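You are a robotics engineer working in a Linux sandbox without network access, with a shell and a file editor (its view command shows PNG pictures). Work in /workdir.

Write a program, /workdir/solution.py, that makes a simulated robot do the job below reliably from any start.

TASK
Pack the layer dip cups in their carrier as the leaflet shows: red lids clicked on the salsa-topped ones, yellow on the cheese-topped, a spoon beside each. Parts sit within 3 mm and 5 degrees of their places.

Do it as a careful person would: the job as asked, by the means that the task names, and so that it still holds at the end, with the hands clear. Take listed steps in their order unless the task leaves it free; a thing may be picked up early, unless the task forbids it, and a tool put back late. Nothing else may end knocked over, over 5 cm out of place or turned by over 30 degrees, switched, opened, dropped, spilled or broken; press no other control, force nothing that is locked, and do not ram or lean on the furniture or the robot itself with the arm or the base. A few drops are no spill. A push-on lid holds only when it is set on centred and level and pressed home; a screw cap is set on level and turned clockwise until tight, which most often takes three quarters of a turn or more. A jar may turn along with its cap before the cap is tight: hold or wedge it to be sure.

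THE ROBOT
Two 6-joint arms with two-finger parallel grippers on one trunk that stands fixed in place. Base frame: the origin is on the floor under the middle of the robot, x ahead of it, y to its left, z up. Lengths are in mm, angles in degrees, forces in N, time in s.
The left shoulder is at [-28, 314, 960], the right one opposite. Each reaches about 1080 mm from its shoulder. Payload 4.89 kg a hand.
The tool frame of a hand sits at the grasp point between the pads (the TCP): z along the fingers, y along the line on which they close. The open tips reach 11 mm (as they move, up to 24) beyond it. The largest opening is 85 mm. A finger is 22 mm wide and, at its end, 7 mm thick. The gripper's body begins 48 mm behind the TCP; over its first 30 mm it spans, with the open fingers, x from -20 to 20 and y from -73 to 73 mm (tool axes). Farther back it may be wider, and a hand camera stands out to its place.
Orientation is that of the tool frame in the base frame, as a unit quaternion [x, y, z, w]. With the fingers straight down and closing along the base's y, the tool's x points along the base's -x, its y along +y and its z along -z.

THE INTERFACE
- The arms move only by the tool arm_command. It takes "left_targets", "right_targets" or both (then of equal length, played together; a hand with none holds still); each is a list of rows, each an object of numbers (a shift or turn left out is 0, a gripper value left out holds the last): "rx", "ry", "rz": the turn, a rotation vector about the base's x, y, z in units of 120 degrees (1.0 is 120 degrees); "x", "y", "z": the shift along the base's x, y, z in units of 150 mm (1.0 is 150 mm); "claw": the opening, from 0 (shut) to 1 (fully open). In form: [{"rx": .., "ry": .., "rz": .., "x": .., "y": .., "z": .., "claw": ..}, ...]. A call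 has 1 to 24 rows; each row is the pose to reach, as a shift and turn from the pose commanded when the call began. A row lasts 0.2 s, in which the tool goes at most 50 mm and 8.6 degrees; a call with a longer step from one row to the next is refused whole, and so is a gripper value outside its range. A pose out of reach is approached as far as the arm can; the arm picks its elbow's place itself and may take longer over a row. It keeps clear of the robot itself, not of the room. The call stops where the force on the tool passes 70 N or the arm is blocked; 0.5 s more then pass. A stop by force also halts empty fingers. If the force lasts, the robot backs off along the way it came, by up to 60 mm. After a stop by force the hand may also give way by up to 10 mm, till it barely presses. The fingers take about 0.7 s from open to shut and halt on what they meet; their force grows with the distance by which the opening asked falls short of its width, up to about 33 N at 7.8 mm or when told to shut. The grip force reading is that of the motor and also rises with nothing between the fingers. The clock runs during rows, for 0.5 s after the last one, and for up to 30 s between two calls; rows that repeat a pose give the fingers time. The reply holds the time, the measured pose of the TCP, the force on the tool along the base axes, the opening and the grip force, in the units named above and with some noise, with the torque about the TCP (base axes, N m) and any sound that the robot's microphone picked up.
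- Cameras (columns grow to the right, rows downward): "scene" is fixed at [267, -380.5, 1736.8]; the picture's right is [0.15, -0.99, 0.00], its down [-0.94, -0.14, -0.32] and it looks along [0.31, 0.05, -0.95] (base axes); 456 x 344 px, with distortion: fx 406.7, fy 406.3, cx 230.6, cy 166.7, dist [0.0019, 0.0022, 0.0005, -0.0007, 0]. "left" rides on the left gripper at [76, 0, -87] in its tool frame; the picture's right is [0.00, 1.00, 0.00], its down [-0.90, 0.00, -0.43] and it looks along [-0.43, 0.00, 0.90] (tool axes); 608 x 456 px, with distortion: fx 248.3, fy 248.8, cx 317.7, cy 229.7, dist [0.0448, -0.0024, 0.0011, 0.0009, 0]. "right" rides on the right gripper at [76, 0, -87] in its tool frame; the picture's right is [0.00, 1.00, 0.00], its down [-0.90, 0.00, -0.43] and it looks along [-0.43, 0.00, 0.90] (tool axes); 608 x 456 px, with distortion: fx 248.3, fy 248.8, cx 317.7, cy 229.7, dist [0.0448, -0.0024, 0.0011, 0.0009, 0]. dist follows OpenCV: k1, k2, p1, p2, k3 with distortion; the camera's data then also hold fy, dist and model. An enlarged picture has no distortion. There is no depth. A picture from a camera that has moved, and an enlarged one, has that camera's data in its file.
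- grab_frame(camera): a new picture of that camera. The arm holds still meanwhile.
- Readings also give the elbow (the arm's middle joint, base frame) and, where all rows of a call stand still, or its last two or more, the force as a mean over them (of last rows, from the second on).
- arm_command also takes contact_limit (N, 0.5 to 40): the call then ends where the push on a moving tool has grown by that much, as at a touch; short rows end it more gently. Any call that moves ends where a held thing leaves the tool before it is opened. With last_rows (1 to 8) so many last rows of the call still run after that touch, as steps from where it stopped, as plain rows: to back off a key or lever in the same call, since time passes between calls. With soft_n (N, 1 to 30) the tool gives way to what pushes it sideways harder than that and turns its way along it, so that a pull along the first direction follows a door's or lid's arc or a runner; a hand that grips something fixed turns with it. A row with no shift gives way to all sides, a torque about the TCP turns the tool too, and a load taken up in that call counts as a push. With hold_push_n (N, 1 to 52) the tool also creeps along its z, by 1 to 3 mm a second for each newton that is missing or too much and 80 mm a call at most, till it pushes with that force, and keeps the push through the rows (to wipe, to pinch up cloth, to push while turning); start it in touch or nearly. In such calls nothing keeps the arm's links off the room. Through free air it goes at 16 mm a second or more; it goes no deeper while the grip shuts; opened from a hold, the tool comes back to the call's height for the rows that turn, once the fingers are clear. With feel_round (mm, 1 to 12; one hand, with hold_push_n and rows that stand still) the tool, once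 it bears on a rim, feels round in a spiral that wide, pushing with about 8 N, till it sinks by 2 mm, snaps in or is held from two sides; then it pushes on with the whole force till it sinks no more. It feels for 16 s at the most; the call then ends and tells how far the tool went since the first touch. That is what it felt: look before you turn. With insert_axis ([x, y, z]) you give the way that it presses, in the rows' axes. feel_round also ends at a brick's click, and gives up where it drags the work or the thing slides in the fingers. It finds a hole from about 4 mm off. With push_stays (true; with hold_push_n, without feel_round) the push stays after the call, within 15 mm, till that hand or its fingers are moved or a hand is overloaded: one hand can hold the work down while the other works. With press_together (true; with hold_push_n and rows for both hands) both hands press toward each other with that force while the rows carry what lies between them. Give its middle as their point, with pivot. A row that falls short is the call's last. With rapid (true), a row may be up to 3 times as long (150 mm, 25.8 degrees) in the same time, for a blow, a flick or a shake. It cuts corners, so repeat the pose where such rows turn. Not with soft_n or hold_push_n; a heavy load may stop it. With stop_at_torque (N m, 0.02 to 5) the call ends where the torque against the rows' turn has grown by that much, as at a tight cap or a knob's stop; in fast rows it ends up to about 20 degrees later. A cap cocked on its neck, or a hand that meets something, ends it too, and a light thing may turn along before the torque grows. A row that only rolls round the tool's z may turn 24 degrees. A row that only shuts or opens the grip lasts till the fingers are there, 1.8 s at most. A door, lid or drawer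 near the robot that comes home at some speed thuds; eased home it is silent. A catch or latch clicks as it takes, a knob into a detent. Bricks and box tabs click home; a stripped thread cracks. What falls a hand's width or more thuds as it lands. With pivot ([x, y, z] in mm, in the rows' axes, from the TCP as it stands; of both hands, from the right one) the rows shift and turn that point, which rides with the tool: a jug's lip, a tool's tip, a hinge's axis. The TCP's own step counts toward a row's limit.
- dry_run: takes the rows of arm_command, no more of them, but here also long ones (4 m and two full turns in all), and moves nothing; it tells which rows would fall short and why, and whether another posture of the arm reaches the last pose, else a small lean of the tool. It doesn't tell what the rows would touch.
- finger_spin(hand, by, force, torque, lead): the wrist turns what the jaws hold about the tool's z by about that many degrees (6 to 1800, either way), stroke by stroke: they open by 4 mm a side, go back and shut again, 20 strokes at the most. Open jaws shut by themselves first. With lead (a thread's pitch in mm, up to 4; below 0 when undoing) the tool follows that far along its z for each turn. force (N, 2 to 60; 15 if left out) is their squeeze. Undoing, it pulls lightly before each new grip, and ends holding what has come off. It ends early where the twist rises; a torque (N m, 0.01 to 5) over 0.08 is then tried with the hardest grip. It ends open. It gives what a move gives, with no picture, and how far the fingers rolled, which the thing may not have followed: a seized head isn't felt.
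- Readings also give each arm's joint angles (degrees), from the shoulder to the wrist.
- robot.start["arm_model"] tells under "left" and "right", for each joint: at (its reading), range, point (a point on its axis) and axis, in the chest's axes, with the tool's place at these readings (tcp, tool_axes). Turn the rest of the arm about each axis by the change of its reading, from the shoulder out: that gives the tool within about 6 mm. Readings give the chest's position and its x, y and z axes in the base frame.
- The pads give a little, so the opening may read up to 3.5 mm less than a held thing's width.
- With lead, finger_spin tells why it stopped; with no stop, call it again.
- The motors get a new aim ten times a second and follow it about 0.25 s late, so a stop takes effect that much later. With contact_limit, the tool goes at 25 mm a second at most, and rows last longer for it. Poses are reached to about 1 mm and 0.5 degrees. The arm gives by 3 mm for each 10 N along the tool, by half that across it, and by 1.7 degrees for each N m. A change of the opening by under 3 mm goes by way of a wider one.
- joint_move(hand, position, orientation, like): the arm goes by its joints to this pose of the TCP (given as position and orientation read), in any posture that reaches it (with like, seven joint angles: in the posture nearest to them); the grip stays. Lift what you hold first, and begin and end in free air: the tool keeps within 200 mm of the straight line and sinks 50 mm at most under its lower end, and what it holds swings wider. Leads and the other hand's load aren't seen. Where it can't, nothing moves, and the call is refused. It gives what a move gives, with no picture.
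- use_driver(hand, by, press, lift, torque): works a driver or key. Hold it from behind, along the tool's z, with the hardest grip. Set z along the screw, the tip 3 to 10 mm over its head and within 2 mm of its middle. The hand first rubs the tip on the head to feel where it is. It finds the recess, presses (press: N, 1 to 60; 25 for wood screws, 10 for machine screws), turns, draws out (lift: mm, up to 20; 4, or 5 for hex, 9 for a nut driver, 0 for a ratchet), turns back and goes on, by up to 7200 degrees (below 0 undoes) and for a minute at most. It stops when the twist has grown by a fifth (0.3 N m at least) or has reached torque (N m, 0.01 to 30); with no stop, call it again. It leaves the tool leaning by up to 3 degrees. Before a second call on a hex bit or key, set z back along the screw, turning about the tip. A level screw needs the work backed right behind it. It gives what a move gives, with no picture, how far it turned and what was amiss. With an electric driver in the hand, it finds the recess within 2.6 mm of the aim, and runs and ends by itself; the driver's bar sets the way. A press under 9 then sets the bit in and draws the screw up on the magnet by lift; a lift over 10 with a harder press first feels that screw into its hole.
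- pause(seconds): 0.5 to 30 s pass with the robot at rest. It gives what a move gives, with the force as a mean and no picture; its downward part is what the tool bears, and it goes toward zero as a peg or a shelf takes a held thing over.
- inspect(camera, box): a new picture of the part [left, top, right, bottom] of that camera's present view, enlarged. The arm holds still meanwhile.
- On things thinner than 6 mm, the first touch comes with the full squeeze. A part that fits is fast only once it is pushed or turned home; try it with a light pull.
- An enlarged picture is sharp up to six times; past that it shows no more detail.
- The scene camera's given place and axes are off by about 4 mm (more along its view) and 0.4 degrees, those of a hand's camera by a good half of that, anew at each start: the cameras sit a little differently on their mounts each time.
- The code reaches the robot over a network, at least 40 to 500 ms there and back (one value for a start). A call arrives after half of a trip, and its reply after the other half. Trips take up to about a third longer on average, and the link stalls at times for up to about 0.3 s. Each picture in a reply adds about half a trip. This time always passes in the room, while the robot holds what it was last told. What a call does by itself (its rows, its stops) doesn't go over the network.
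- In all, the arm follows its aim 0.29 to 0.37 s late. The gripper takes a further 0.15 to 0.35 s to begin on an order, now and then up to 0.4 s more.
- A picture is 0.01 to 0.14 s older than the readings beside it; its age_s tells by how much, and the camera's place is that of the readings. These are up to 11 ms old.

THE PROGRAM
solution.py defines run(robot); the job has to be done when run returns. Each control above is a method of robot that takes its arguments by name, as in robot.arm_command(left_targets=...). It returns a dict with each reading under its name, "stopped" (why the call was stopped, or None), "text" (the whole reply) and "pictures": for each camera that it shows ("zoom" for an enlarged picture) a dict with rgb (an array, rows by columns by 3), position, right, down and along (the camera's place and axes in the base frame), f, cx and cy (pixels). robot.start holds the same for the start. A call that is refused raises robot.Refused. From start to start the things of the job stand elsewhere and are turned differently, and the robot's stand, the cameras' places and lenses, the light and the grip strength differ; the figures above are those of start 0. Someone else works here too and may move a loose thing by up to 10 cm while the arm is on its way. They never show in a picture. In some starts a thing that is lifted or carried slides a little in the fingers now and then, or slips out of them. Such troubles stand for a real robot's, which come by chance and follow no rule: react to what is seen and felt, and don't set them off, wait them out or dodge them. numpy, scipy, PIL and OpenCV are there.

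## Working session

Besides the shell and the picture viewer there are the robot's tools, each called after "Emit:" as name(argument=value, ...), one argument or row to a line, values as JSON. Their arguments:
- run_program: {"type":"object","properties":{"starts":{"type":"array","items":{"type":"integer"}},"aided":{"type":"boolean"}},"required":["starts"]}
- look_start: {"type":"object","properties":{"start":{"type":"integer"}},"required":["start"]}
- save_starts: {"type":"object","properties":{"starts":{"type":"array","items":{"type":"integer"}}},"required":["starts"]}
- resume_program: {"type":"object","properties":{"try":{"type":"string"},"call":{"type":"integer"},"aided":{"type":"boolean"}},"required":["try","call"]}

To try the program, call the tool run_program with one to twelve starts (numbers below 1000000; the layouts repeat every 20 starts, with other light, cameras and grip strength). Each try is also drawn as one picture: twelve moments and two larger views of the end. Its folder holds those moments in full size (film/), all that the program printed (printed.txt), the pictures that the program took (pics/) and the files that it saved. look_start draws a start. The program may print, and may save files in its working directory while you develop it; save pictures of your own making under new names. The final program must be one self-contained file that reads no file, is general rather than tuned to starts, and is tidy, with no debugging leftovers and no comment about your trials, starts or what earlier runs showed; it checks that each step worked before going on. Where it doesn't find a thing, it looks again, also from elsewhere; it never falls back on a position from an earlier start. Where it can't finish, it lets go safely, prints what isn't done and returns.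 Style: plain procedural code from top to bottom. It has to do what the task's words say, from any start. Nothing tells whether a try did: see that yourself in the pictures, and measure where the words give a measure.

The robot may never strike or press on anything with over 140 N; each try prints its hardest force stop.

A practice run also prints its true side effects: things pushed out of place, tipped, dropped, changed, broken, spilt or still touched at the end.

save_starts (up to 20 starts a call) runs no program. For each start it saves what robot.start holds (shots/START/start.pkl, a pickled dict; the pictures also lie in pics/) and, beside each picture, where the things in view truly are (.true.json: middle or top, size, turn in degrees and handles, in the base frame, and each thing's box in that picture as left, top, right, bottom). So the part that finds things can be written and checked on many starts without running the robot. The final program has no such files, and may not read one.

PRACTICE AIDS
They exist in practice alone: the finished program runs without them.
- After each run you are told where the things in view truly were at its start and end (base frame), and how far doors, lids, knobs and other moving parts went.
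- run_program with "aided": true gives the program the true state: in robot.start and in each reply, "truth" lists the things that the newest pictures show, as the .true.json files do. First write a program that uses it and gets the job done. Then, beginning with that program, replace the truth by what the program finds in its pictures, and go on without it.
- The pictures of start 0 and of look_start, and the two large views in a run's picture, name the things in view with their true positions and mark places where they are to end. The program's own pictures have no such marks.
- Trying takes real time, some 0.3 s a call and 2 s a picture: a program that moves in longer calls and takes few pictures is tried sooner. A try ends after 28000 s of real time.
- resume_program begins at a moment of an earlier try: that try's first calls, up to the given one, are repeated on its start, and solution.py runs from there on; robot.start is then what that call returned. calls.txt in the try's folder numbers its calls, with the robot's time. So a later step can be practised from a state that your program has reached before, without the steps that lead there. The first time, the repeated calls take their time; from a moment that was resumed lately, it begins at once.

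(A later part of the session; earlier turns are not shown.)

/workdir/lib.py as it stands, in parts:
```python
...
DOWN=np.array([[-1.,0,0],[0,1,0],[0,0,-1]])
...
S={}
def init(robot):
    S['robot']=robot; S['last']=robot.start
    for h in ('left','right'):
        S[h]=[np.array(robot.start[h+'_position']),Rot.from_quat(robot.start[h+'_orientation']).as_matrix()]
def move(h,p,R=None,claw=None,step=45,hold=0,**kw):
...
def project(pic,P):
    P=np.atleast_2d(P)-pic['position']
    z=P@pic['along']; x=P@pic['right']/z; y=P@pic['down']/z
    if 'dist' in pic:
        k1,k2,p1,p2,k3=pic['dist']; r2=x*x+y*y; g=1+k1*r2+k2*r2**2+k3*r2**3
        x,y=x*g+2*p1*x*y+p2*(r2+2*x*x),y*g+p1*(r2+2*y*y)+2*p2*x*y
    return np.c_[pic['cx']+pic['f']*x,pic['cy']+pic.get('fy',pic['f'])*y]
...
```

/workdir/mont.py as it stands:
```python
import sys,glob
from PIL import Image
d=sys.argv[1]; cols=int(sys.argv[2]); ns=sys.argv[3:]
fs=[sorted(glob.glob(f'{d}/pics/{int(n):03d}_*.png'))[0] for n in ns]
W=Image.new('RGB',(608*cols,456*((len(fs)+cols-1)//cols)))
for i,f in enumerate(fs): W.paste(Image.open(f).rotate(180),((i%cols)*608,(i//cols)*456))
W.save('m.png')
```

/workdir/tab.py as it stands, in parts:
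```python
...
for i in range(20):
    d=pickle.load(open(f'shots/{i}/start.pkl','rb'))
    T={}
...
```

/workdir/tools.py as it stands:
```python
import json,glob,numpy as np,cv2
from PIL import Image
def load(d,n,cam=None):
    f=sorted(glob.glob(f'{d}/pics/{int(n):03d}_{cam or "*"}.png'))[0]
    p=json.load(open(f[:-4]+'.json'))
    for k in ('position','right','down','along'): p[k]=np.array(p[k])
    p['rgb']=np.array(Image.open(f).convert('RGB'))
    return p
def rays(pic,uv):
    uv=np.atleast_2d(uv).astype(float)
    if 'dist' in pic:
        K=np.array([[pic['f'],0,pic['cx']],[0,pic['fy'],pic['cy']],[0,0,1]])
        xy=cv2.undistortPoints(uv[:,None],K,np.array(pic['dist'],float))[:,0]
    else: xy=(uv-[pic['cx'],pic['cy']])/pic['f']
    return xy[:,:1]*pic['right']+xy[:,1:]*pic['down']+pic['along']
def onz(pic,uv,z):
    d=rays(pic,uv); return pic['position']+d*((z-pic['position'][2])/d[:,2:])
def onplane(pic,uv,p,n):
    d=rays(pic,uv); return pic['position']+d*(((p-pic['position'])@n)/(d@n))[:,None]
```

Emit:
run_program(
  starts=[0],
  aided=true,
)

```text
start 0: the program ran to its end; ended at 246 s after 188 calls; force stops 0; side effects: none; picture: runs/005_start0/film.png
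truly, at the start (base frame, mm): cup carrier middle [685.0, -335.0, 756.0], turned -90.0 degrees; hot dip cup middle [754.0, -132.0, 774.0], turned -108.0 degrees; tasting spoon middle [487.0, -273.0, 793.0], turned -58.0 degrees; hot dip cup middle [485.0, -163.0, 774.0], turned -76.0 degrees; tasting spoon middle [507.0, -305.0, 793.0], turned -58.0 degrees; mild dip cup middle [665.0, -164.0, 774.0], turned 21.0 degrees; tasting spoon middle [527.0, -338.0, 793.0], turned -58.0 degrees; mild dip cup middle [574.0, -142.0, 774.0], turned 40.0 degrees; tasting spoon middle [547.0, -370.0, 793.0], turned -58.0 degrees; red cup lid middle [657.0, -536.0, 747.0], turned -175.0 degrees; red cup lid middle [541.0, -474.0, 747.0], turned -57.0 degrees; yellow cup lid middle [514.0, -575.0, 747.0], turned 103.0 degrees; yellow cup lid middle [760.0, -586.0, 747.0], turned -114.0 degrees; auger middle [665.0, -55.0, 839.0], turned -90.0 degrees; heat knob middle [505.0, -20.0, 749.0], turned -90.0 degrees; auger bearing middle [580.0, -40.0, 757.0], turned -90.0 degrees
truly, at the end (base frame, mm): cup carrier middle [686.0, -335.0, 756.0], turned -90.0 degrees; hot dip cup middle [754.0, -132.0, 774.0], turned -108.0 degrees; tasting spoon middle [647.0, -239.0, 793.0], turned -90.0 degrees; hot dip cup middle [647.0, -295.0, 778.0], turned -121.0 degrees; tasting spoon middle [510.0, -309.0, 793.0], turned -58.0 degrees; mild dip cup middle [665.0, -164.0, 774.0], turned 21.0 degrees; tasting spoon middle [530.0, -341.0, 793.0], turned -58.0 degrees; mild dip cup middle [574.0, -142.0, 774.0], turned 40.0 degrees; tasting spoon middle [550.0, -373.0, 793.0], turned -58.0 degrees; red cup lid middle [657.0, -536.0, 747.0], turned -175.0 degrees; red cup lid middle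 [647.0, -295.0, 811.0], turned -12.0 degrees; yellow cup lid middle [514.0, -575.0, 747.0], turned 103.0 degrees; yellow cup lid middle [760.0, -586.0, 747.0], turned -114.0 degrees; auger middle [665.0, -55.0, 839.0], turned -90.0 degrees; spoon rest middle [518.0, -323.0, 752.0], turned -58.0 degrees; auger rest middle [665.0, -55.0, 754.0], turned -90.0 degrees
.0, 752.0], -58.0, 0)]
 ->[ 646. -238.  855.] t 88.7 [647.5, -238.9, 865.7] [0.002, 1.0, 0.001, -0.003] F [-0.1, 0.0, 0.3] T [0.01, 0.02, -0.02] gap 3.7 28.6 stopped in row 7 (right hand): the force on the tool changed by as much as was asked; the commanded pose now lies on the row's line, as far along as the tool got ["stopped in row 7 (right hand): the force on the tool changed by as much as was asked; the commanded pose now lies on the row's line, as far along as the tool got"]
   truth [('tasting spoon', [648.0, -238.0, 821.0], -90.0, 1), ('tasting spoon', [510.0, -309.0, 793.0], -58.0, 4), ('tasting spoon', [530.0, -341.0, 793.0], -58.0, 4), ('tasting spoon', [550.0, -373.0, 793.0], -58.0, 3), ('spoon rest', [518.0, -323.0, 752.0], -58.0, 0)]
 ->[ 646. -238.  832.] t 242.4 [646.1, -237.9, 837.5] [0.001, 1.0, 0.0, 0.001] F [0.7, -0.3, 0.6] T [-0.03, -0.01, 0.01] gap 3.7 28.9 stopped in row 14 (right hand): the force on the tool changed by as much as was asked; the commanded pose now lies on the row's line, as far along as the tool got ["stopped in row 14 (right hand): the force on the tool changed by as much as was asked; the commanded pose now lies on the row's line, as far along as the tool got"]
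   truth [('tasting spoon', [647.0, -237.0, 793.0], -90.0, 1), ('tasting spoon', [510.0, -309.0, 793.0], -58.0, 4), ('tasting spoon', [530.0, -341.0, 793.0], -58.0, 4), ('tasting spoon', [550.0, -373.0, 793.0], -58.0, 3), ('spoon rest', [518.0, -323.0, 752.0], -58.0, 0)]
grip 16 t 244.6 [646.0, -237.9, 837.6] [0.001, 1.0, 0.0, 0.001] F [-0.1, -0.5, 0.2] T [0.02, -0.02, 0.01] gap 16.2 0.0 None []
 ->[ 646. -238.  920.] t 245.8 [646.0, -238.3, 918.3] [-0.003, 1.0, 0.0, 0.0] F [0.3, 0.0, 0.0] T [0.0, 0.02, -0.01] gap 16.2 0.0 None []
   truth [('cup carrier', [686.0, -335.0, 756.0], -90.0, 0), ('hot dip cup', [754.0, -132.0, 774.0], -108.0, 0), ('tasting spoon', [647.0, -239.0, 793.0], -90.0, 3), ('hot dip cup', [647.0, -295.0, 778.0], -121.0, 0), ('tasting spoon', [510.0, -309.0, 793.0], -58.0, 4), ('mild dip cup', [665.0, -164.0, 774.0], 21.0, 0), ('tasting spoon', [530.0, -341.0, 793.0], -58.0, 4), ('mild dip cup', [574.0, -142.0, 774.0], 40.0, 0), ('tasting spoon', [550.0, -373.0, 793.0], -58.0, 3), ('red cup lid', [657.0, -536.0, 747.0], -175.0, 0), ('red cup lid', [647.0, -295.0, 811.0], -12.0, 0), ('yellow cup lid', [514.0, -575.0, 747.0], 103.0, 0), ('yellow cup lid', [760.0, -586.0, 747.0], -114.0, 0), ('spoon rest', [518.0, -323.0, 752.0], -58.0, 0)]
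```

```bash
cd /workdir; sed -e 's/the force on the tool changed by as much as was asked; the commanded pose now lies on the row.s line, as far along as the tool got/TOUCH/g' -e 's/\["stopped.*"\]//' -e 's/\.0\b//g' runs/005_start0/printed.txt | cut -c1-260; python3 mont.py runs/005_start0 3 $(ls runs/005_start0/pics/*zoom.png | xargs -n1 basename | cut -c1-3)
```

```text
 ->[ 485. -163. 1000.] t 8 [484.1, -165, 1000.2] [0.707, -0.707, 0.001, -0.002] F [-0.4, -0.3, 0.8] T [0.03, -0.05, -0.01] gap 70.4 0.1 None []
 ->[ 485. -163.  850.] t 9.6 [485.8, -163.2, 850] [-0.707, 0.707, 0.002, -0.002] F [-0.4, 0.6, -0.6] T [0, -0.02, 0.01] gap 70.4 0 None []
 ->[ 485. -163.  850.] t 11.5 [484.7, -162.5, 849.1] [-0.707, 0.707, 0.001, -0.001] F [-1, 0.1, -0.2] T [-0.01, 0.02, -0.01] gap 70.4 0.1 None []
 ->[ 485. -163.  850.] t 12.5 [485.7, -162.3, 851.1] [0.707, -0.707, 0.001, -0.003] F [-0.5, -0.3, 0] T [-0.05, 0, 0.02] gap 70.4 0 None []
   truth [('cup carrier', [685, -335, 756], -90, 0), ('hot dip cup', [754, -132, 774], -108, 0), ('hot dip cup', [485, -163, 774], -76, 0), ('mild dip cup', [665, -164, 774], 21, 0), ('mild dip cup', [574, -142, 774], 40, 0), ('red cup lid', [657, -536, 747], 
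 ->[ 485. -163.  804.] t 15.5 [484.3, -161.9, 803.3] [0.707, -0.707, 0.001, 0] F [-0.1, -1.1, 0.2] T [0, -0.01, -0.01] gap 70.4 0.1 None []
grip 0 t 17.7 [484.4, -161.9, 803.6] [0.707, -0.707, 0.001, 0] F [1.1, -0.6, -0.6] T [0.04, 0.02, 0] gap 50.6 33 None []
   truth [('hot dip cup', [754, -132, 774], -108, 0), ('hot dip cup', [484, -163, 774], -76, 0)]
 ->[ 485. -163.  870.] t 19.7 [484.4, -162.1, 869.7] [0.707, -0.707, 0.001, 0] F [0.2, 0.1, -0.8] T [-0.03, 0.04, -0.01] gap 50.6 32.9 None []
   truth [('hot dip cup', [754, -132, 774], -108, 0), ('hot dip cup', [484, -163, 840], -76, 0)]
 ->[ 646. -295.  870.] t 22 [645.7, -295.4, 869.2] [-0.381, 0.925, 0.003, 0] F [-0.3, -0.2, -0.9] T [0.02, -0.03, 0.01] gap 50.6 33 None []
 ->[ 646. -295.  846.] t 23.2 [646.9, -294, 846.1] [-0.385, 0.923, -0.002, -0.001] F [-0.1, -0.6, -1.5] T [0.03, -0.01, 0.02] gap 50.6 32.5 None []
 ->[ 646. -295.  846.] t 24.2 [645.8, -295.4, 846.8] [-0.381, 0.925, 0.002, 0] F [-0.5, 0.1, -1.4] T [-0.01, -0.03, -0.01] gap 50.6 33.2 None []
   truth [('hot dip cup', [754, -132, 774], -108, 0), ('hot dip cup', [645, -296, 817], -121, 0)]
 ->[ 646. -295.  815.] t 26.7 [646.1, -295.8, 815.5] [-0.385, 0.923, -0.002, -0.001] F [0.2, 0.8, -1.1] T [-0.03, 0, -0.02] gap 50.6 32.8 None []
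 ->[ 646. -295.  800.] t 29.7 [646.4, -295.7, 807.8] [-0.385, 0.923, -0.002, -0.001] F [0.3, -1, -0.5] T [0.02, 0.01, -0.02] gap 50.6 32.8 stopped in row 11 (right hand): TOUCH 
pause t 30.9 [646.4, -295.7, 807.8] [-0.385, 0.923, -0.002, -0.001] F [-0.8, 0.2, 0] T [0, 0.01, -0.01] gap 50.6 32.5 None []
grip 64 t 32.3 [646.4, -295.8, 807.9] [-0.381, 0.925, 0.003, 0] F [-0.3, 0.6, 0.5] T [-0.02, 0.01, 0] gap 64.4 0.1 None []
 ->[ 646. -295.  880.] t 33.5 [644.8, -296.2, 879] [-0.385, 0.923, -0.003, 0.001] F [-0.7, -1.3, 0.3] T [0.03, 0.03, 0.03] gap 64.4 0.2 None []
   truth [('cup carrier', [684, -336, 756], -90, 0), ('hot dip cup', [754, -132, 774], -108, 0), ('hot dip cup', [645, -296, 778], -121, 0)]
 ->[ 541. -474.  900.] t 36 [543.2, -473, 900] [0, 1, -0.001, -0.001] F [0.6, 0.7, -0.2] T [-0.02, 0.02, 0.01] gap 75 0.2 None []
 ->[ 541. -474.  800.] t 37.4 [540.7, -473.8, 800.3] [0.001, 1, 0, 0] F [-0.1, 0.1, -0.1] T [-0.06, -0.04, 0.02] gap 75 0.1 None []
 ->[ 541. -474.  800.] t 38.4 [540.6, -473.8, 799.9] [0.001, 1, 0, 0] F [0, 0.6, 0.5] T [0.03, 0, 0] gap 75 0 None []
   truth [('red cup lid', [657, -536, 747], -175, 0), ('red cup lid', [541, -474, 747], -57, 0)]
 ->[ 541. -474.  762.] t 41.1 [541.2, -473.9, 763.2] [0.001, 1, 0, 0] F [0.1, 1.2, 0] T [0.01, 0.02, -0.02] gap 75 0 None []
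grip 0 t 43.3 [541.2, -474, 763.3] [-0.002, 1, 0, 0] F [-0.5, -0.2, -0.2] T [-0.01, 0.01, 0.01] gap 57.5 33.3 None []
   truth [('red cup lid', [657, -536, 747], -175, 0), ('red cup lid', [542, -474, 747], -57, 0)]
 ->[ 541. -474.  900.] t 45.6 [541.1, -472.9, 899] [-0.002, 1, 0, -0.001] F [0.2, -0.3, -0.6] T [-0.02, 0.01, 0] gap 57.5 32.5 None []
   truth [('red cup lid', [657, -536, 747], -175, 0), ('red cup lid', [542, -473, 883], -57, 0)]
 ->[ 646. -295.  900.] t 48.3 [645.5, -294.7, 899.2] [-0.379, 0.925, 0.001, 0.002] F [-0.3, -0.9, 0.4] T [0.04, -0.01, 0.04] gap 57.5 33.6 None []
 ->[ 646. -295.  845.] t 49.5 [645.8, -295.5, 846.4] [-0.383, 0.924, 0.001, 0.001] F [0, 0.5, -0.3] T [-0.03, 0, 0.02] gap 57.5 33.3 None []
 ->[ 646. -295.  845.] t 50.5 [645.4, -295.1, 845.5] [-0.383, 0.924, 0.001, 0] F [0.3, -0.8, 0.1] T [-0.04, 0, 0.01] gap 57.5 32.4 None []
   truth [('hot dip cup', [754, -132, 774], -108, 0), ('hot dip cup', [645, -296, 778], -121, 0), ('red cup lid', [657, -536, 747], -175, 0), ('red cup lid', [646, -295, 829], -12, 0)]
 ->[ 646. -295.  824.] t 54.1 [646.7, -296.2, 835.1] [-0.383, 0.924, 0.001, 0] F [0.1, -0.5, 1.1] T [0.01, 0.04, 0.03] gap 57.5 32.2 stopped in row 13 (right hand): TOUCH 
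   truth [('hot dip cup', [754, -132, 774], -108, 0), ('hot dip cup', [645, -296, 778], -121, 0), ('red cup lid', [657, -536, 747], -175, 0), ('red cup lid', [647, -295, 819], -12, 0)]
press t 55.5 [646.6, -296.2, 835] [-0.383, 0.924, 0.001, 0] F [-0.7, 0.9, 2.7] T [-0.04, 0.03, -0.01] gap 57.5 32.2 None []
press t 56.5 [646, -296.2, 834.7] [-0.383, 0.924, 0, -0.002] F [1.2, 0.4, 3.8] T [-0.05, 0.11, -0.01] gap 57.5 32.7 None []
press t 57.5 [646, -296.3, 834] [-0.383, 0.924, 0, -0.003] F [-0.7, 0.2, 5.8] T [-0.09, 0.13, 0.03] gap 57.5 33.1 None []
press t 58.7 [645.3, -295.9, 829.4] [-0.383, 0.924, 0, -0.003] F [0, 0.3, -0.1] T [0, -0.01, 0] gap 57.5 32.8 None []
press t 59.7 [645.4, -295.9, 829] [-0.383, 0.924, 0, -0.002] F [0.8, -0.4, 1] T [0, -0.04, 0.01] gap 57.5 32.4 None []
press t 60.7 [646.1, -295.7, 828.6] [-0.383, 0.924, 0, -0.002] F [-0.4, -0.4, 0.7] T [0.02, 0.01, 0.02] gap 57.5 32.6 None []
press t 61.7 [645.6, -295.8, 828.4] [-0.383, 0.924, 0, -0.001] F [1, 0.4, 2.4] T [-0.02, -0.07, -0.02] gap 57.5 32.7 None []
press t 62.7 [647.1, -295.1, 827.7] [-0.383, 0.924, 0, 0] F [1, 1.2, 3.2] T [0.09, -0.16, -0.01] gap 57.5 32.3 None ['heard: snap']
press t 63.7 [646.6, -295.3, 827.8] [-0.383, 0.924, 0, 0.001] F [1.7, -0.1, 4.2] T [0.06, -0.19, -0.02] gap 57.5 32.4 None []
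press t 64.7 [646.9, -295.2, 827.9] [-0.383, 0.924, 0, 0] F [-0.4, 0.5, 6.6] T [0.09, -0.02, 0.04] gap 57.5 33.1 None []
press t 65.7 [646.6, -295.8, 827.6] [-0.383, 0.924, 0.001, 0] F [-1.6, -0.5, 9.2] T [0.08, 0, 0.03] gap 57.5 32.8 None []
press t 66.7 [646.8, -295.7, 827.6] [-0.383, 0.924, 0.001, -0.001] F [-1.7, -0.8, 12.2] T [0.08, -0.03, 0.01] gap 57.5 33 None []
   truth [('hot dip cup', [754, -132, 774], -108, 0), ('hot dip cup', [646, -296, 778], -121, 2), ('red cup lid', [657, -536, 747], -175, 0), ('red cup lid', [647, -295, 811], -12, 2)]
grip 68 t 68.9 [646.7, -295.7, 827.7] [-0.383, 0.924, 0, 0] F [0.2, 0.5, 1.1] T [0, 0.03, 0.01] gap 68.2 0 None []
 ->[ 646. -295.  900.] t 70.1 [643.8, -295, 895.1] [-0.383, 0.924, 0.001, -0.001] F [0.1, 0.1, -1] T [0.02, 0.02, 0.01] gap 68.2 0 None []
   truth [('cup carrier', [685, -336, 756], -90, 0), ('hot dip cup', [754, -132, 774], -108, 0), ('hot dip cup', [645, -297, 778], -121, 0), ('red cup lid', [657, -536, 747], -175, 0), ('red cup lid', [645, -297, 811], -12, 0)]
 ->[ 487.79 -274.27  900.  ] t 72.1 [488.3, -274.5, 899.1] [-0.276, 0.961, 0, -0.001] F [-0.6, 0, -0.7] T [0.02, 0, 0] gap 19.7 0.2 None []
 ->[ 487.79 -274.27  880.  ] t 73.1 [488.6, -274.3, 879.2] [-0.276, 0.961, 0, 0] F [-0.1, -0.4, -0.1] T [0, -0.02, -0.01] gap 19.7 0.1 None []
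 ->[ 487.79 -274.27  880.  ] t 74.1 [488.4, -274, 880.2] [-0.276, 0.961, 0, 0] F [0.1, -0.2, 1.1] T [-0.02, -0.01, -0.03] gap 19.7 0.1 None []
   truth [('tasting spoon', [487, -273, 793], -58, 3), ('tasting spoon', [507, -305, 793], -58, 3), ('tasting spoon', [527, -338, 793], -58, 3), ('tasting spoon', [547, -370, 793], -58, 3), ('spoon rest', [516, -320, 752], -58, 0)]
 ->[ 487.79 -274.27  836.  ] t 77 [487.5, -275.1, 837.2] [-0.276, 0.961, 0, 0] F [0.4, -0.6, 1] T [-0.01, -0.01, 0] gap 19.7 0.1 None []
grip 0 t 78.8 [487.5, -275.1, 837.4] [-0.276, 0.961, 0, 0] F [0.1, -0.5, -0.1] T [-0.01, 0.01, -0.02] gap 3.7 28.6 None []
   truth [('tasting spoon', [488, -274, 793], -58, 1), ('tasting spoon', [510, -309, 793], -58, 3), ('tasting spoon', [530, -341, 793], -58, 4), ('tasting spoon', [550, -373, 793], -58, 3), ('spoon rest', [518, -323, 752], -58, 0)]
 ->[ 487.79 -274.27  920.  ] t 80.7 [487.2, -275.9, 920.1] [-0.276, 0.961, 0, 0] F [0.3, -0.9, -1] T [0.03, -0.01, 0.01] gap 3.7 28 None []
   truth [('tasting spoon', [488, -275, 876], -58, 1), ('tasting spoon', [510, -309, 793], -58, 4), ('tasting spoon', [530, -341, 793], -58, 4), ('tasting spoon', [550, -373, 793], -58, 3), ('spoon rest', [518, -323, 752], -58, 0)]
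 ->[ 646. -238.  920.] t 83.6 [646.5, -235.6, 919.1] [0.003, 1, 0.001, 0.001] F [-0.8, 0.7, -0.3] T [-0.01, -0.01, 0.02] gap 3.7 28.7 None []
 ->[ 646. -238.  870.] t 84.8 [644.7, -238.1, 870.2] [-0.002, 1, -0.003, -0.001] F [-1, 0.6, 0.1] T [0.01, -0.01, -0.01] gap 3.7 28.7 None []
 ->[ 646. -238.  870.] t 85.8 [646.1, -237.8, 870.2] [0.002, 1, 0.002, -0.003] F [0.3, 0, -0.3] T [0.04, -0.03, 0.02] gap 3.7 28.6 None []
   truth [('tasting spoon', [647, -237, 825], -90, 1), ('tasting spoon', [510, -309, 793], -58, 4), ('tasting spoon', [530, -341, 793], -58, 4), ('tasting spoon', [550, -373, 793], -58, 3), ('spoon rest', [518, -323, 752], -58, 0)]
 ->[ 646. -238.  855.] t 88.7 [647.5, -238.9, 865.7] [0.002, 1, 0.001, -0.003] F [-0.1, 0, 0.3] T [0.01, 0.02, -0.02] gap 3.7 28.6 stopped in row 7 (right hand): TOUCH 
   truth [('tasting spoon', [648, -238, 821], -90, 1), ('tasting spoon', [510, -309, 793], -58, 4), ('tasting spoon', [530, -341, 793], -58, 4), ('tasting spoon', [550, -373, 793], -58, 3), ('spoon rest', [518, -323, 752], -58, 0)]
 ->[ 646. -238.  832.] t 242.4 [646.1, -237.9, 837.5] [0.001, 1, 0, 0.001] F [0.7, -0.3, 0.6] T [-0.03, -0.01, 0.01] gap 3.7 28.9 stopped in row 14 (right hand): TOUCH 
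   truth [('tasting spoon', [647, -237, 793], -90, 1), ('tasting spoon', [510, -309, 793], -58, 4), ('tasting spoon', [530, -341, 793], -58, 4), ('tasting spoon', [550, -373, 793], -58, 3), ('spoon rest', [518, -323, 752], -58, 0)]
grip 16 t 244.6 [646, -237.9, 837.6] [0.001, 1, 0, 0.001] F [-0.1, -0.5, 0.2] T [0.02, -0.02, 0.01] gap 16.2 0 None []
 ->[ 646. -238.  920.] t 245.8 [646, -238.3, 918.3] [-0.003, 1, 0, 0] F [0.3, 0, 0] T [0, 0.02, -0.01] gap 16.2 0 None []
   truth [('cup carrier', [686, -335, 756], -90, 0), ('hot dip cup', [754, -132, 774], -108, 0), ('tasting spoon', [647, -239, 793], -90, 3), ('hot dip cup', [647, -295, 778], -121, 0), ('tasting spoon', [510, -309, 793], -58, 4), ('mild dip cup', [665, -164, 
```

View /workdir/m.png

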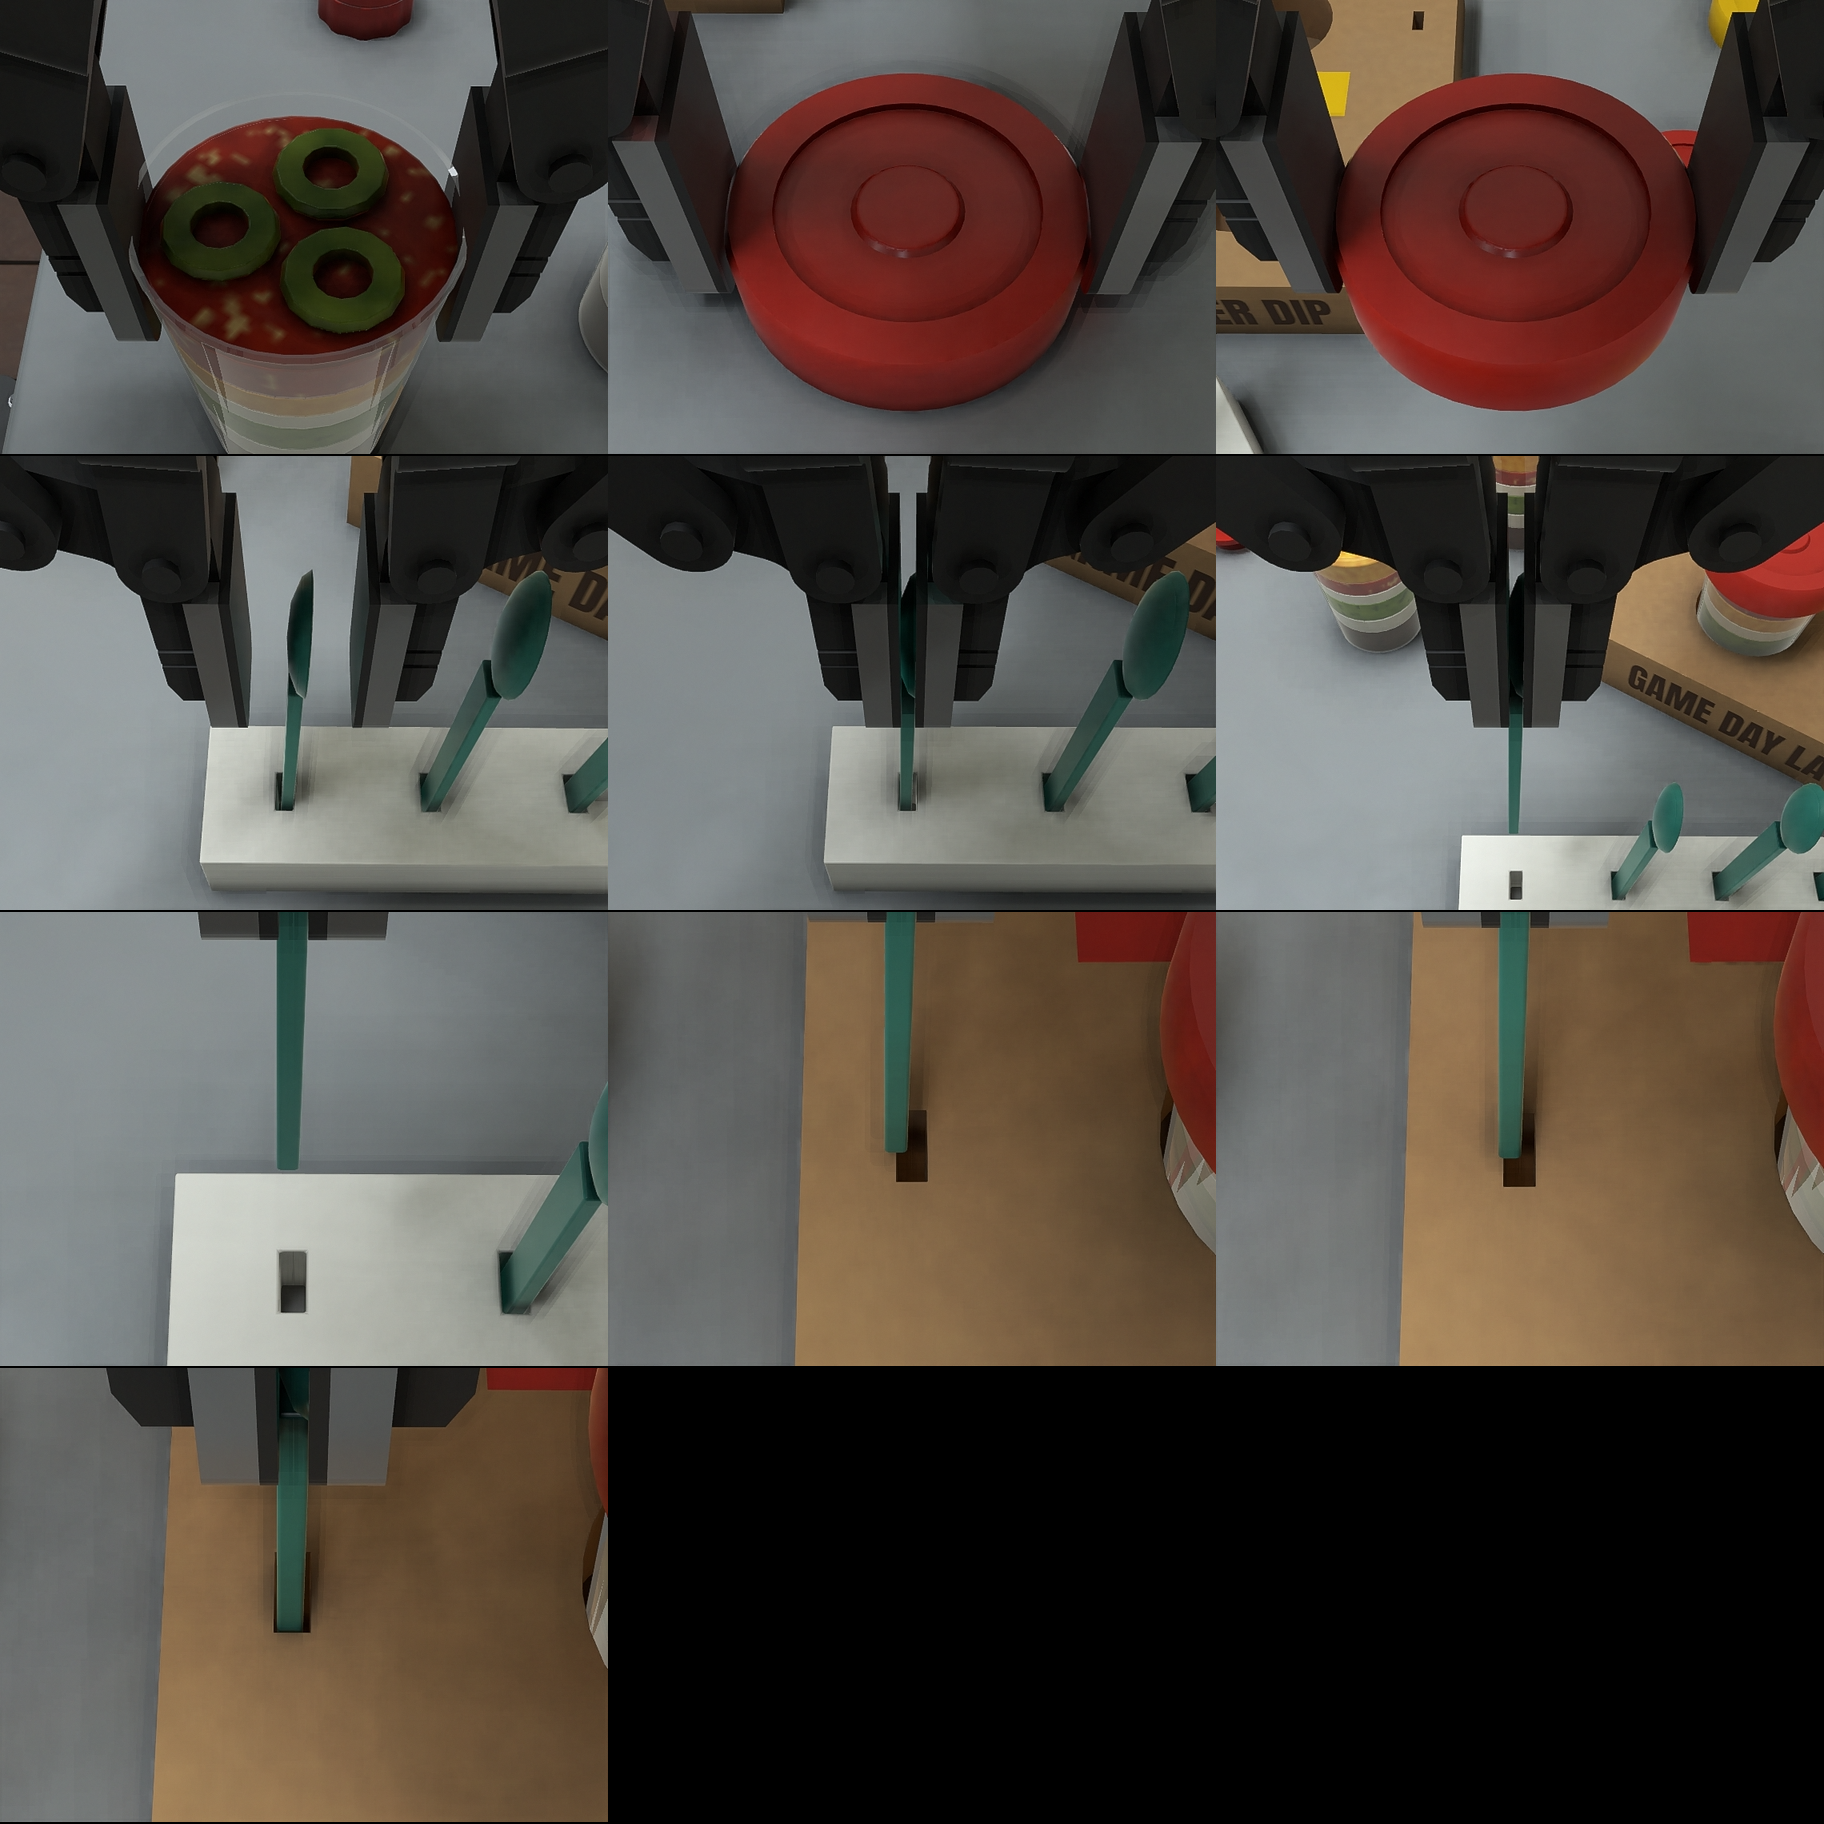

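```bash
cd /workdir; cat > body.py <<'E'
np.set_printoptions(precision=2,suppress=True,linewidth=200)
def pose(r): return np.array(r['right_position']),Rot.from_quat(r['right_orientation']).as_matrix()
def run(robot):
    init(robot)
    move('left',S['left'][0]+[0,0,100]); move('left',[400,300,1120])
    r=move('right',[646,-238,950],DOWN)
    cmd=np.array([646,-238,950.])
    def rep(tag,r):
        p,R=pose(r); print(tag,r['time'],p-cmd,Rot.from_matrix(R@DOWN.T).as_rotvec(degrees=True),r['stopped'] or '')
    def step(d,n=1,hold=0,tag='',**kw):
        d=np.array(d,float)
        rows=[dict(zip('xyz',(d*min(i+1,n)/n/150).tolist())) for i in range(n+hold)]
        r=robot.arm_command(right_targets=rows,**kw); cmd[:]+=d; rep('%s %s n%d h%d %s'%(tag,d,n,hold,kw or ''),r); return r
    rep('start',r)
    for i in range(2): rep('pause',robot.pause(seconds=1))
    for i in range(3): step([0,0,0])
    for i in range(6): step([0,0.1,0])
    for i in range(6): step([0,-0.3,0])
    for i in range(6): step([0,0,-0.5])
    for i in range(4): step([0,0,-1],hold=4)
    for i in range(4): step([0,0,-3],n=10)
    for i in range(4): step([0,0,-3],n=3,contact_limit=3)
    for i in range(4): step([0,0,0],n=3,hold_push_n=2)
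    
E
cat lib.py body.py > solution.py
```

```text
(no output)
```

Emit:
run_program(
  starts=[0],
)

```text
start 0: the program ran to its end; ended at 61 s after 42 calls; force stops 0; side effects: none; picture: runs/006_start0/film.png
truly, at the start (base frame, mm): cup carrier middle [685.0, -335.0, 756.0], turned -90.0 degrees; hot dip cup middle [754.0, -132.0, 774.0], turned -108.0 degrees; tasting spoon middle [487.0, -273.0, 793.0], turned -58.0 degrees; hot dip cup middle [485.0, -163.0, 774.0], turned -76.0 degrees; tasting spoon middle [507.0, -305.0, 793.0], turned -58.0 degrees; mild dip cup middle [665.0, -164.0, 774.0], turned 21.0 degrees; tasting spoon middle [527.0, -338.0, 793.0], turned -58.0 degrees; mild dip cup middle [574.0, -142.0, 774.0], turned 40.0 degrees; tasting spoon middle [547.0, -370.0, 793.0], turned -58.0 degrees; red cup lid middle [657.0, -536.0, 747.0], turned -175.0 degrees; red cup lid middle [541.0, -474.0, 747.0], turned -57.0 degrees; yellow cup lid middle [514.0, -575.0, 747.0], turned 103.0 degrees; yellow cup lid middle [760.0, -586.0, 747.0], turned -114.0 degrees; auger middle [665.0, -55.0, 839.0], turned -90.0 degrees; heat knob middle [505.0, -20.0, 749.0], turned -90.0 degrees; auger bearing middle [580.0, -40.0, 757.0], turned -90.0 degrees
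truly, at the end (base frame, mm): cup carrier middle [685.0, -335.0, 756.0], turned -90.0 degrees; hot dip cup middle [754.0, -132.0, 774.0], turned -108.0 degrees; tasting spoon middle [487.0, -273.0, 793.0], turned -58.0 degrees; hot dip cup middle [485.0, -163.0, 774.0], turned -76.0 degrees; tasting spoon middle [507.0, -305.0, 793.0], turned -58.0 degrees; mild dip cup middle [665.0, -164.0, 774.0], turned 21.0 degrees; tasting spoon middle [527.0, -338.0, 793.0], turned -58.0 degrees; mild dip cup middle [574.0, -142.0, 774.0], turned 40.0 degrees; tasting spoon middle [547.0, -370.0, 793.0], turned -58.0 degrees; red cup lid middle [657.0, -536.0, 747.0], turned -175.0 degrees; red cup lid middle [541.0, -474.0, 747.0], turned -57.0 degrees; yellow cup lid middle [514.0, -575.0, 747.0], turned 103.0 degrees; yellow cup lid middle [760.0, -586.0, 747.0], turned -114.0 degrees; auger middle [665.0, -55.0, 839.0], turned -90.0 degrees; spoon rest middle [516.0, -320.0, 752.0], turned -58.0 degrees; auger rest middle [665.0, -55.0, 754.0], turned -90.0 degrees
1.2  1.1] [-0.11  0.    0.  ] 
 [0. 0. 0.] n1 h0  12.3 [-1.8 -1.2  1. ] [-0.11  0.    0.  ] 
 [0. 0. 0.] n1 h0  13.3 [-1.8 -1.2  1. ] [-0.11  0.    0.  ] 
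 [0.  0.1 0. ] n1 h0  14.3 [-1.8 -1.3  1. ] [-0.11  0.    0.  ] 
 [0.  0.1 0. ] n1 h0  15.3 [-0.6 -0.2  0.8] [-0.11  0.    0.  ] 
 [0.  0.1 0. ] n1 h0  16.3 [-0.6 -0.4  0.9] [-0.11  0.    0.  ] 
 [0.  0.1 0. ] n1 h0  17.3 [0.  0.7 0.1] [-0.11  0.    0.  ] 
 [0.  0.1 0. ] n1 h0  18.3 [0.1 0.5 0.2] [-0.11  0.    0.  ] 
 [0.  0.1 0. ] n1 h0  19.4 [0.1 0.4 0.1] [-0.11  0.    0.  ] 
 [ 0.  -0.3  0. ] n1 h0  20.4 [-0.1  0.8  0.9] [-0.11  0.    0.  ] 
 [ 0.  -0.3  0. ] n1 h0  21.4 [-0.1  1.1  0.9] [-0.11  0.    0.  ] 
 [ 0.  -0.3  0. ] n1 h0  22.4 [0.  0.4 0.9] [-0.11  0.    0.  ] 
 [ 0.  -0.3  0. ] n1 h0  23.4 [0.2 0.7 0.1] [-0.11  0.    0.  ] 
 [ 0.  -0.3  0. ] n1 h0  24.4 [0.2 1.  0.2] [-0.11  0.    0.  ] 
 [ 0.  -0.3  0. ] n1 h0  25.5 [ 0.3  0.3 -0.1] [-0.11  0.    0.  ] 
 [ 0.   0.  -0.5] n1 h0  26.5 [0.3 0.3 0.5] [-0.11  0.    0.  ] 
 [ 0.   0.  -0.5] n1 h0  27.5 [-0.8  0.2  0. ] [-0.11  0.    0.  ] 
 [ 0.   0.  -0.5] n1 h0  28.5 [-0.8  0.2  0.5] [-0.11  0.    0.  ] 
 [ 0.   0.  -0.5] n1 h0  29.5 [-0.8  0.2  0.1] [-0.11  0.    0.  ] 
 [ 0.   0.  -0.5] n1 h0  30.5 [-0.7  0.2 -0.7] [-0.11  0.    0.  ] 
 [ 0.   0.  -0.5] n1 h0  31.5 [-0.7  0.2 -0.1] [-0.11  0.    0.  ] 
 [ 0.  0. -1.] n1 h4  33.3 [0.1 1.5 0.2] [-0.11  0.    0.  ] 
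 [ 0.  0. -1.] n1 h4  35.1 [-0.7  0.2  0.1] [-0.11  0.    0.  ] 
 [ 0.  0. -1.] n1 h4  37.0 [0.5 0.3 0. ] [-0.11  0.    0.  ] 
 [ 0.  0. -1.] n1 h4  38.8 [-0.8  0.2  0.1] [-0.11  0.    0.  ] 
 [ 0.  0. -3.] n10 h0  41.6 [0.3 0.5 0.8] [-0.11  0.    0.  ] 
 [ 0.  0. -3.] n10 h0  44.4 [0.2 0.4 0.7] [-0.11  0.    0.  ] 
 [ 0.  0. -3.] n10 h0  47.2 [0.  0.7 0.8] [-0.11  0.    0.  ] 
 [ 0.  0. -3.] n10 h0  50.0 [0.2 0.4 0.8] [-0.11  0.    0.  ] 
 [ 0.  0. -3.] n3 h0 {'contact_limit': 3} 51.4 [0.2 0.5 0.4] [-0.11  0.    0.  ] 
 [ 0.  0. -3.] n3 h0 {'contact_limit': 3} 52.8 [0.3 0.4 0.1] [-0.11  0.    0.  ] 
 [ 0.  0. -3.] n3 h0 {'contact_limit': 3} 54.2 [ 0.3 -0.5  0.1] [-0.11  0.    0.  ] 
 [ 0.  0. -3.] n3 h0 {'contact_limit': 3} 55.6 [ 0.5 -0.4  0. ] [-0.11  0.    0.  ] 
 [0. 0. 0.] n3 h0 {'hold_push_n': 2} 57.0 [ 0.7 -0.2 -1.9] [-0.11  0.    0.  ] 
 [0. 0. 0.] n3 h0 {'hold_push_n': 2} 58.5 [ 0.2 -0.5 -5. ] [-0.11  0.    0.  ] 
 [0. 0. 0.] n3 h0 {'hold_push_n': 2} 59.9 [ 0.3 -0.4 -7. ] [-0.11  0.    0.  ] 
 [0. 0. 0.] n3 h0 {'hold_push_n': 2} 61.3 [ 0.4 -0.3 -8.8] [-0.11  0.    0.  ]
```

```bash
cd /workdir; cat > ortho.py <<'E'
from tools import *
from lib import project
import sys
def ortho(p,x0,x1,y0,y1,z,s):
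    xs=np.arange(x1,x0,-s); ys=np.arange(y1,y0,-s)
    X,Y=np.meshgrid(xs,ys,indexing='ij')
    uv=project(p,np.c_[X.ravel(),Y.ravel(),np.full(X.size,z)]).reshape(*X.shape,2).astype(np.float32)
    o=cv2.remap(p['rgb'],uv[...,0],uv[...,1],cv2.INTER_LINEAR)
    for y in range(-900,200,100):
        c=int((y1-y)/s); cv2.line(o,(c,0),(c,o.shape[0]),(0,255,255),1); cv2.putText(o,str(y),(c+2,12),0,.4,(255,255,0))
    for x in range(100,1200,100):
        c=int((x1-x)/s); cv2.line(o,(0,c),(12,c),(0,255,255),1); cv2.putText(o,str(x),(12,c+4),0,.4,(255,255,0))
    return o
if __name__=='__main__':
    A=[np.hstack([ortho(load(f'shots/{i}',0,c),200,1100,-850,50,740,1.5) for i,c in row]) for row in (((0,'right'),(0,'scene'),(9,'right')),((7,'right'),(5,'right'),(4,'right')))]
    Image.fromarray(np.vstack(A)).save('m.png')
E
python3 ortho.py
```

```text
(no output)
```

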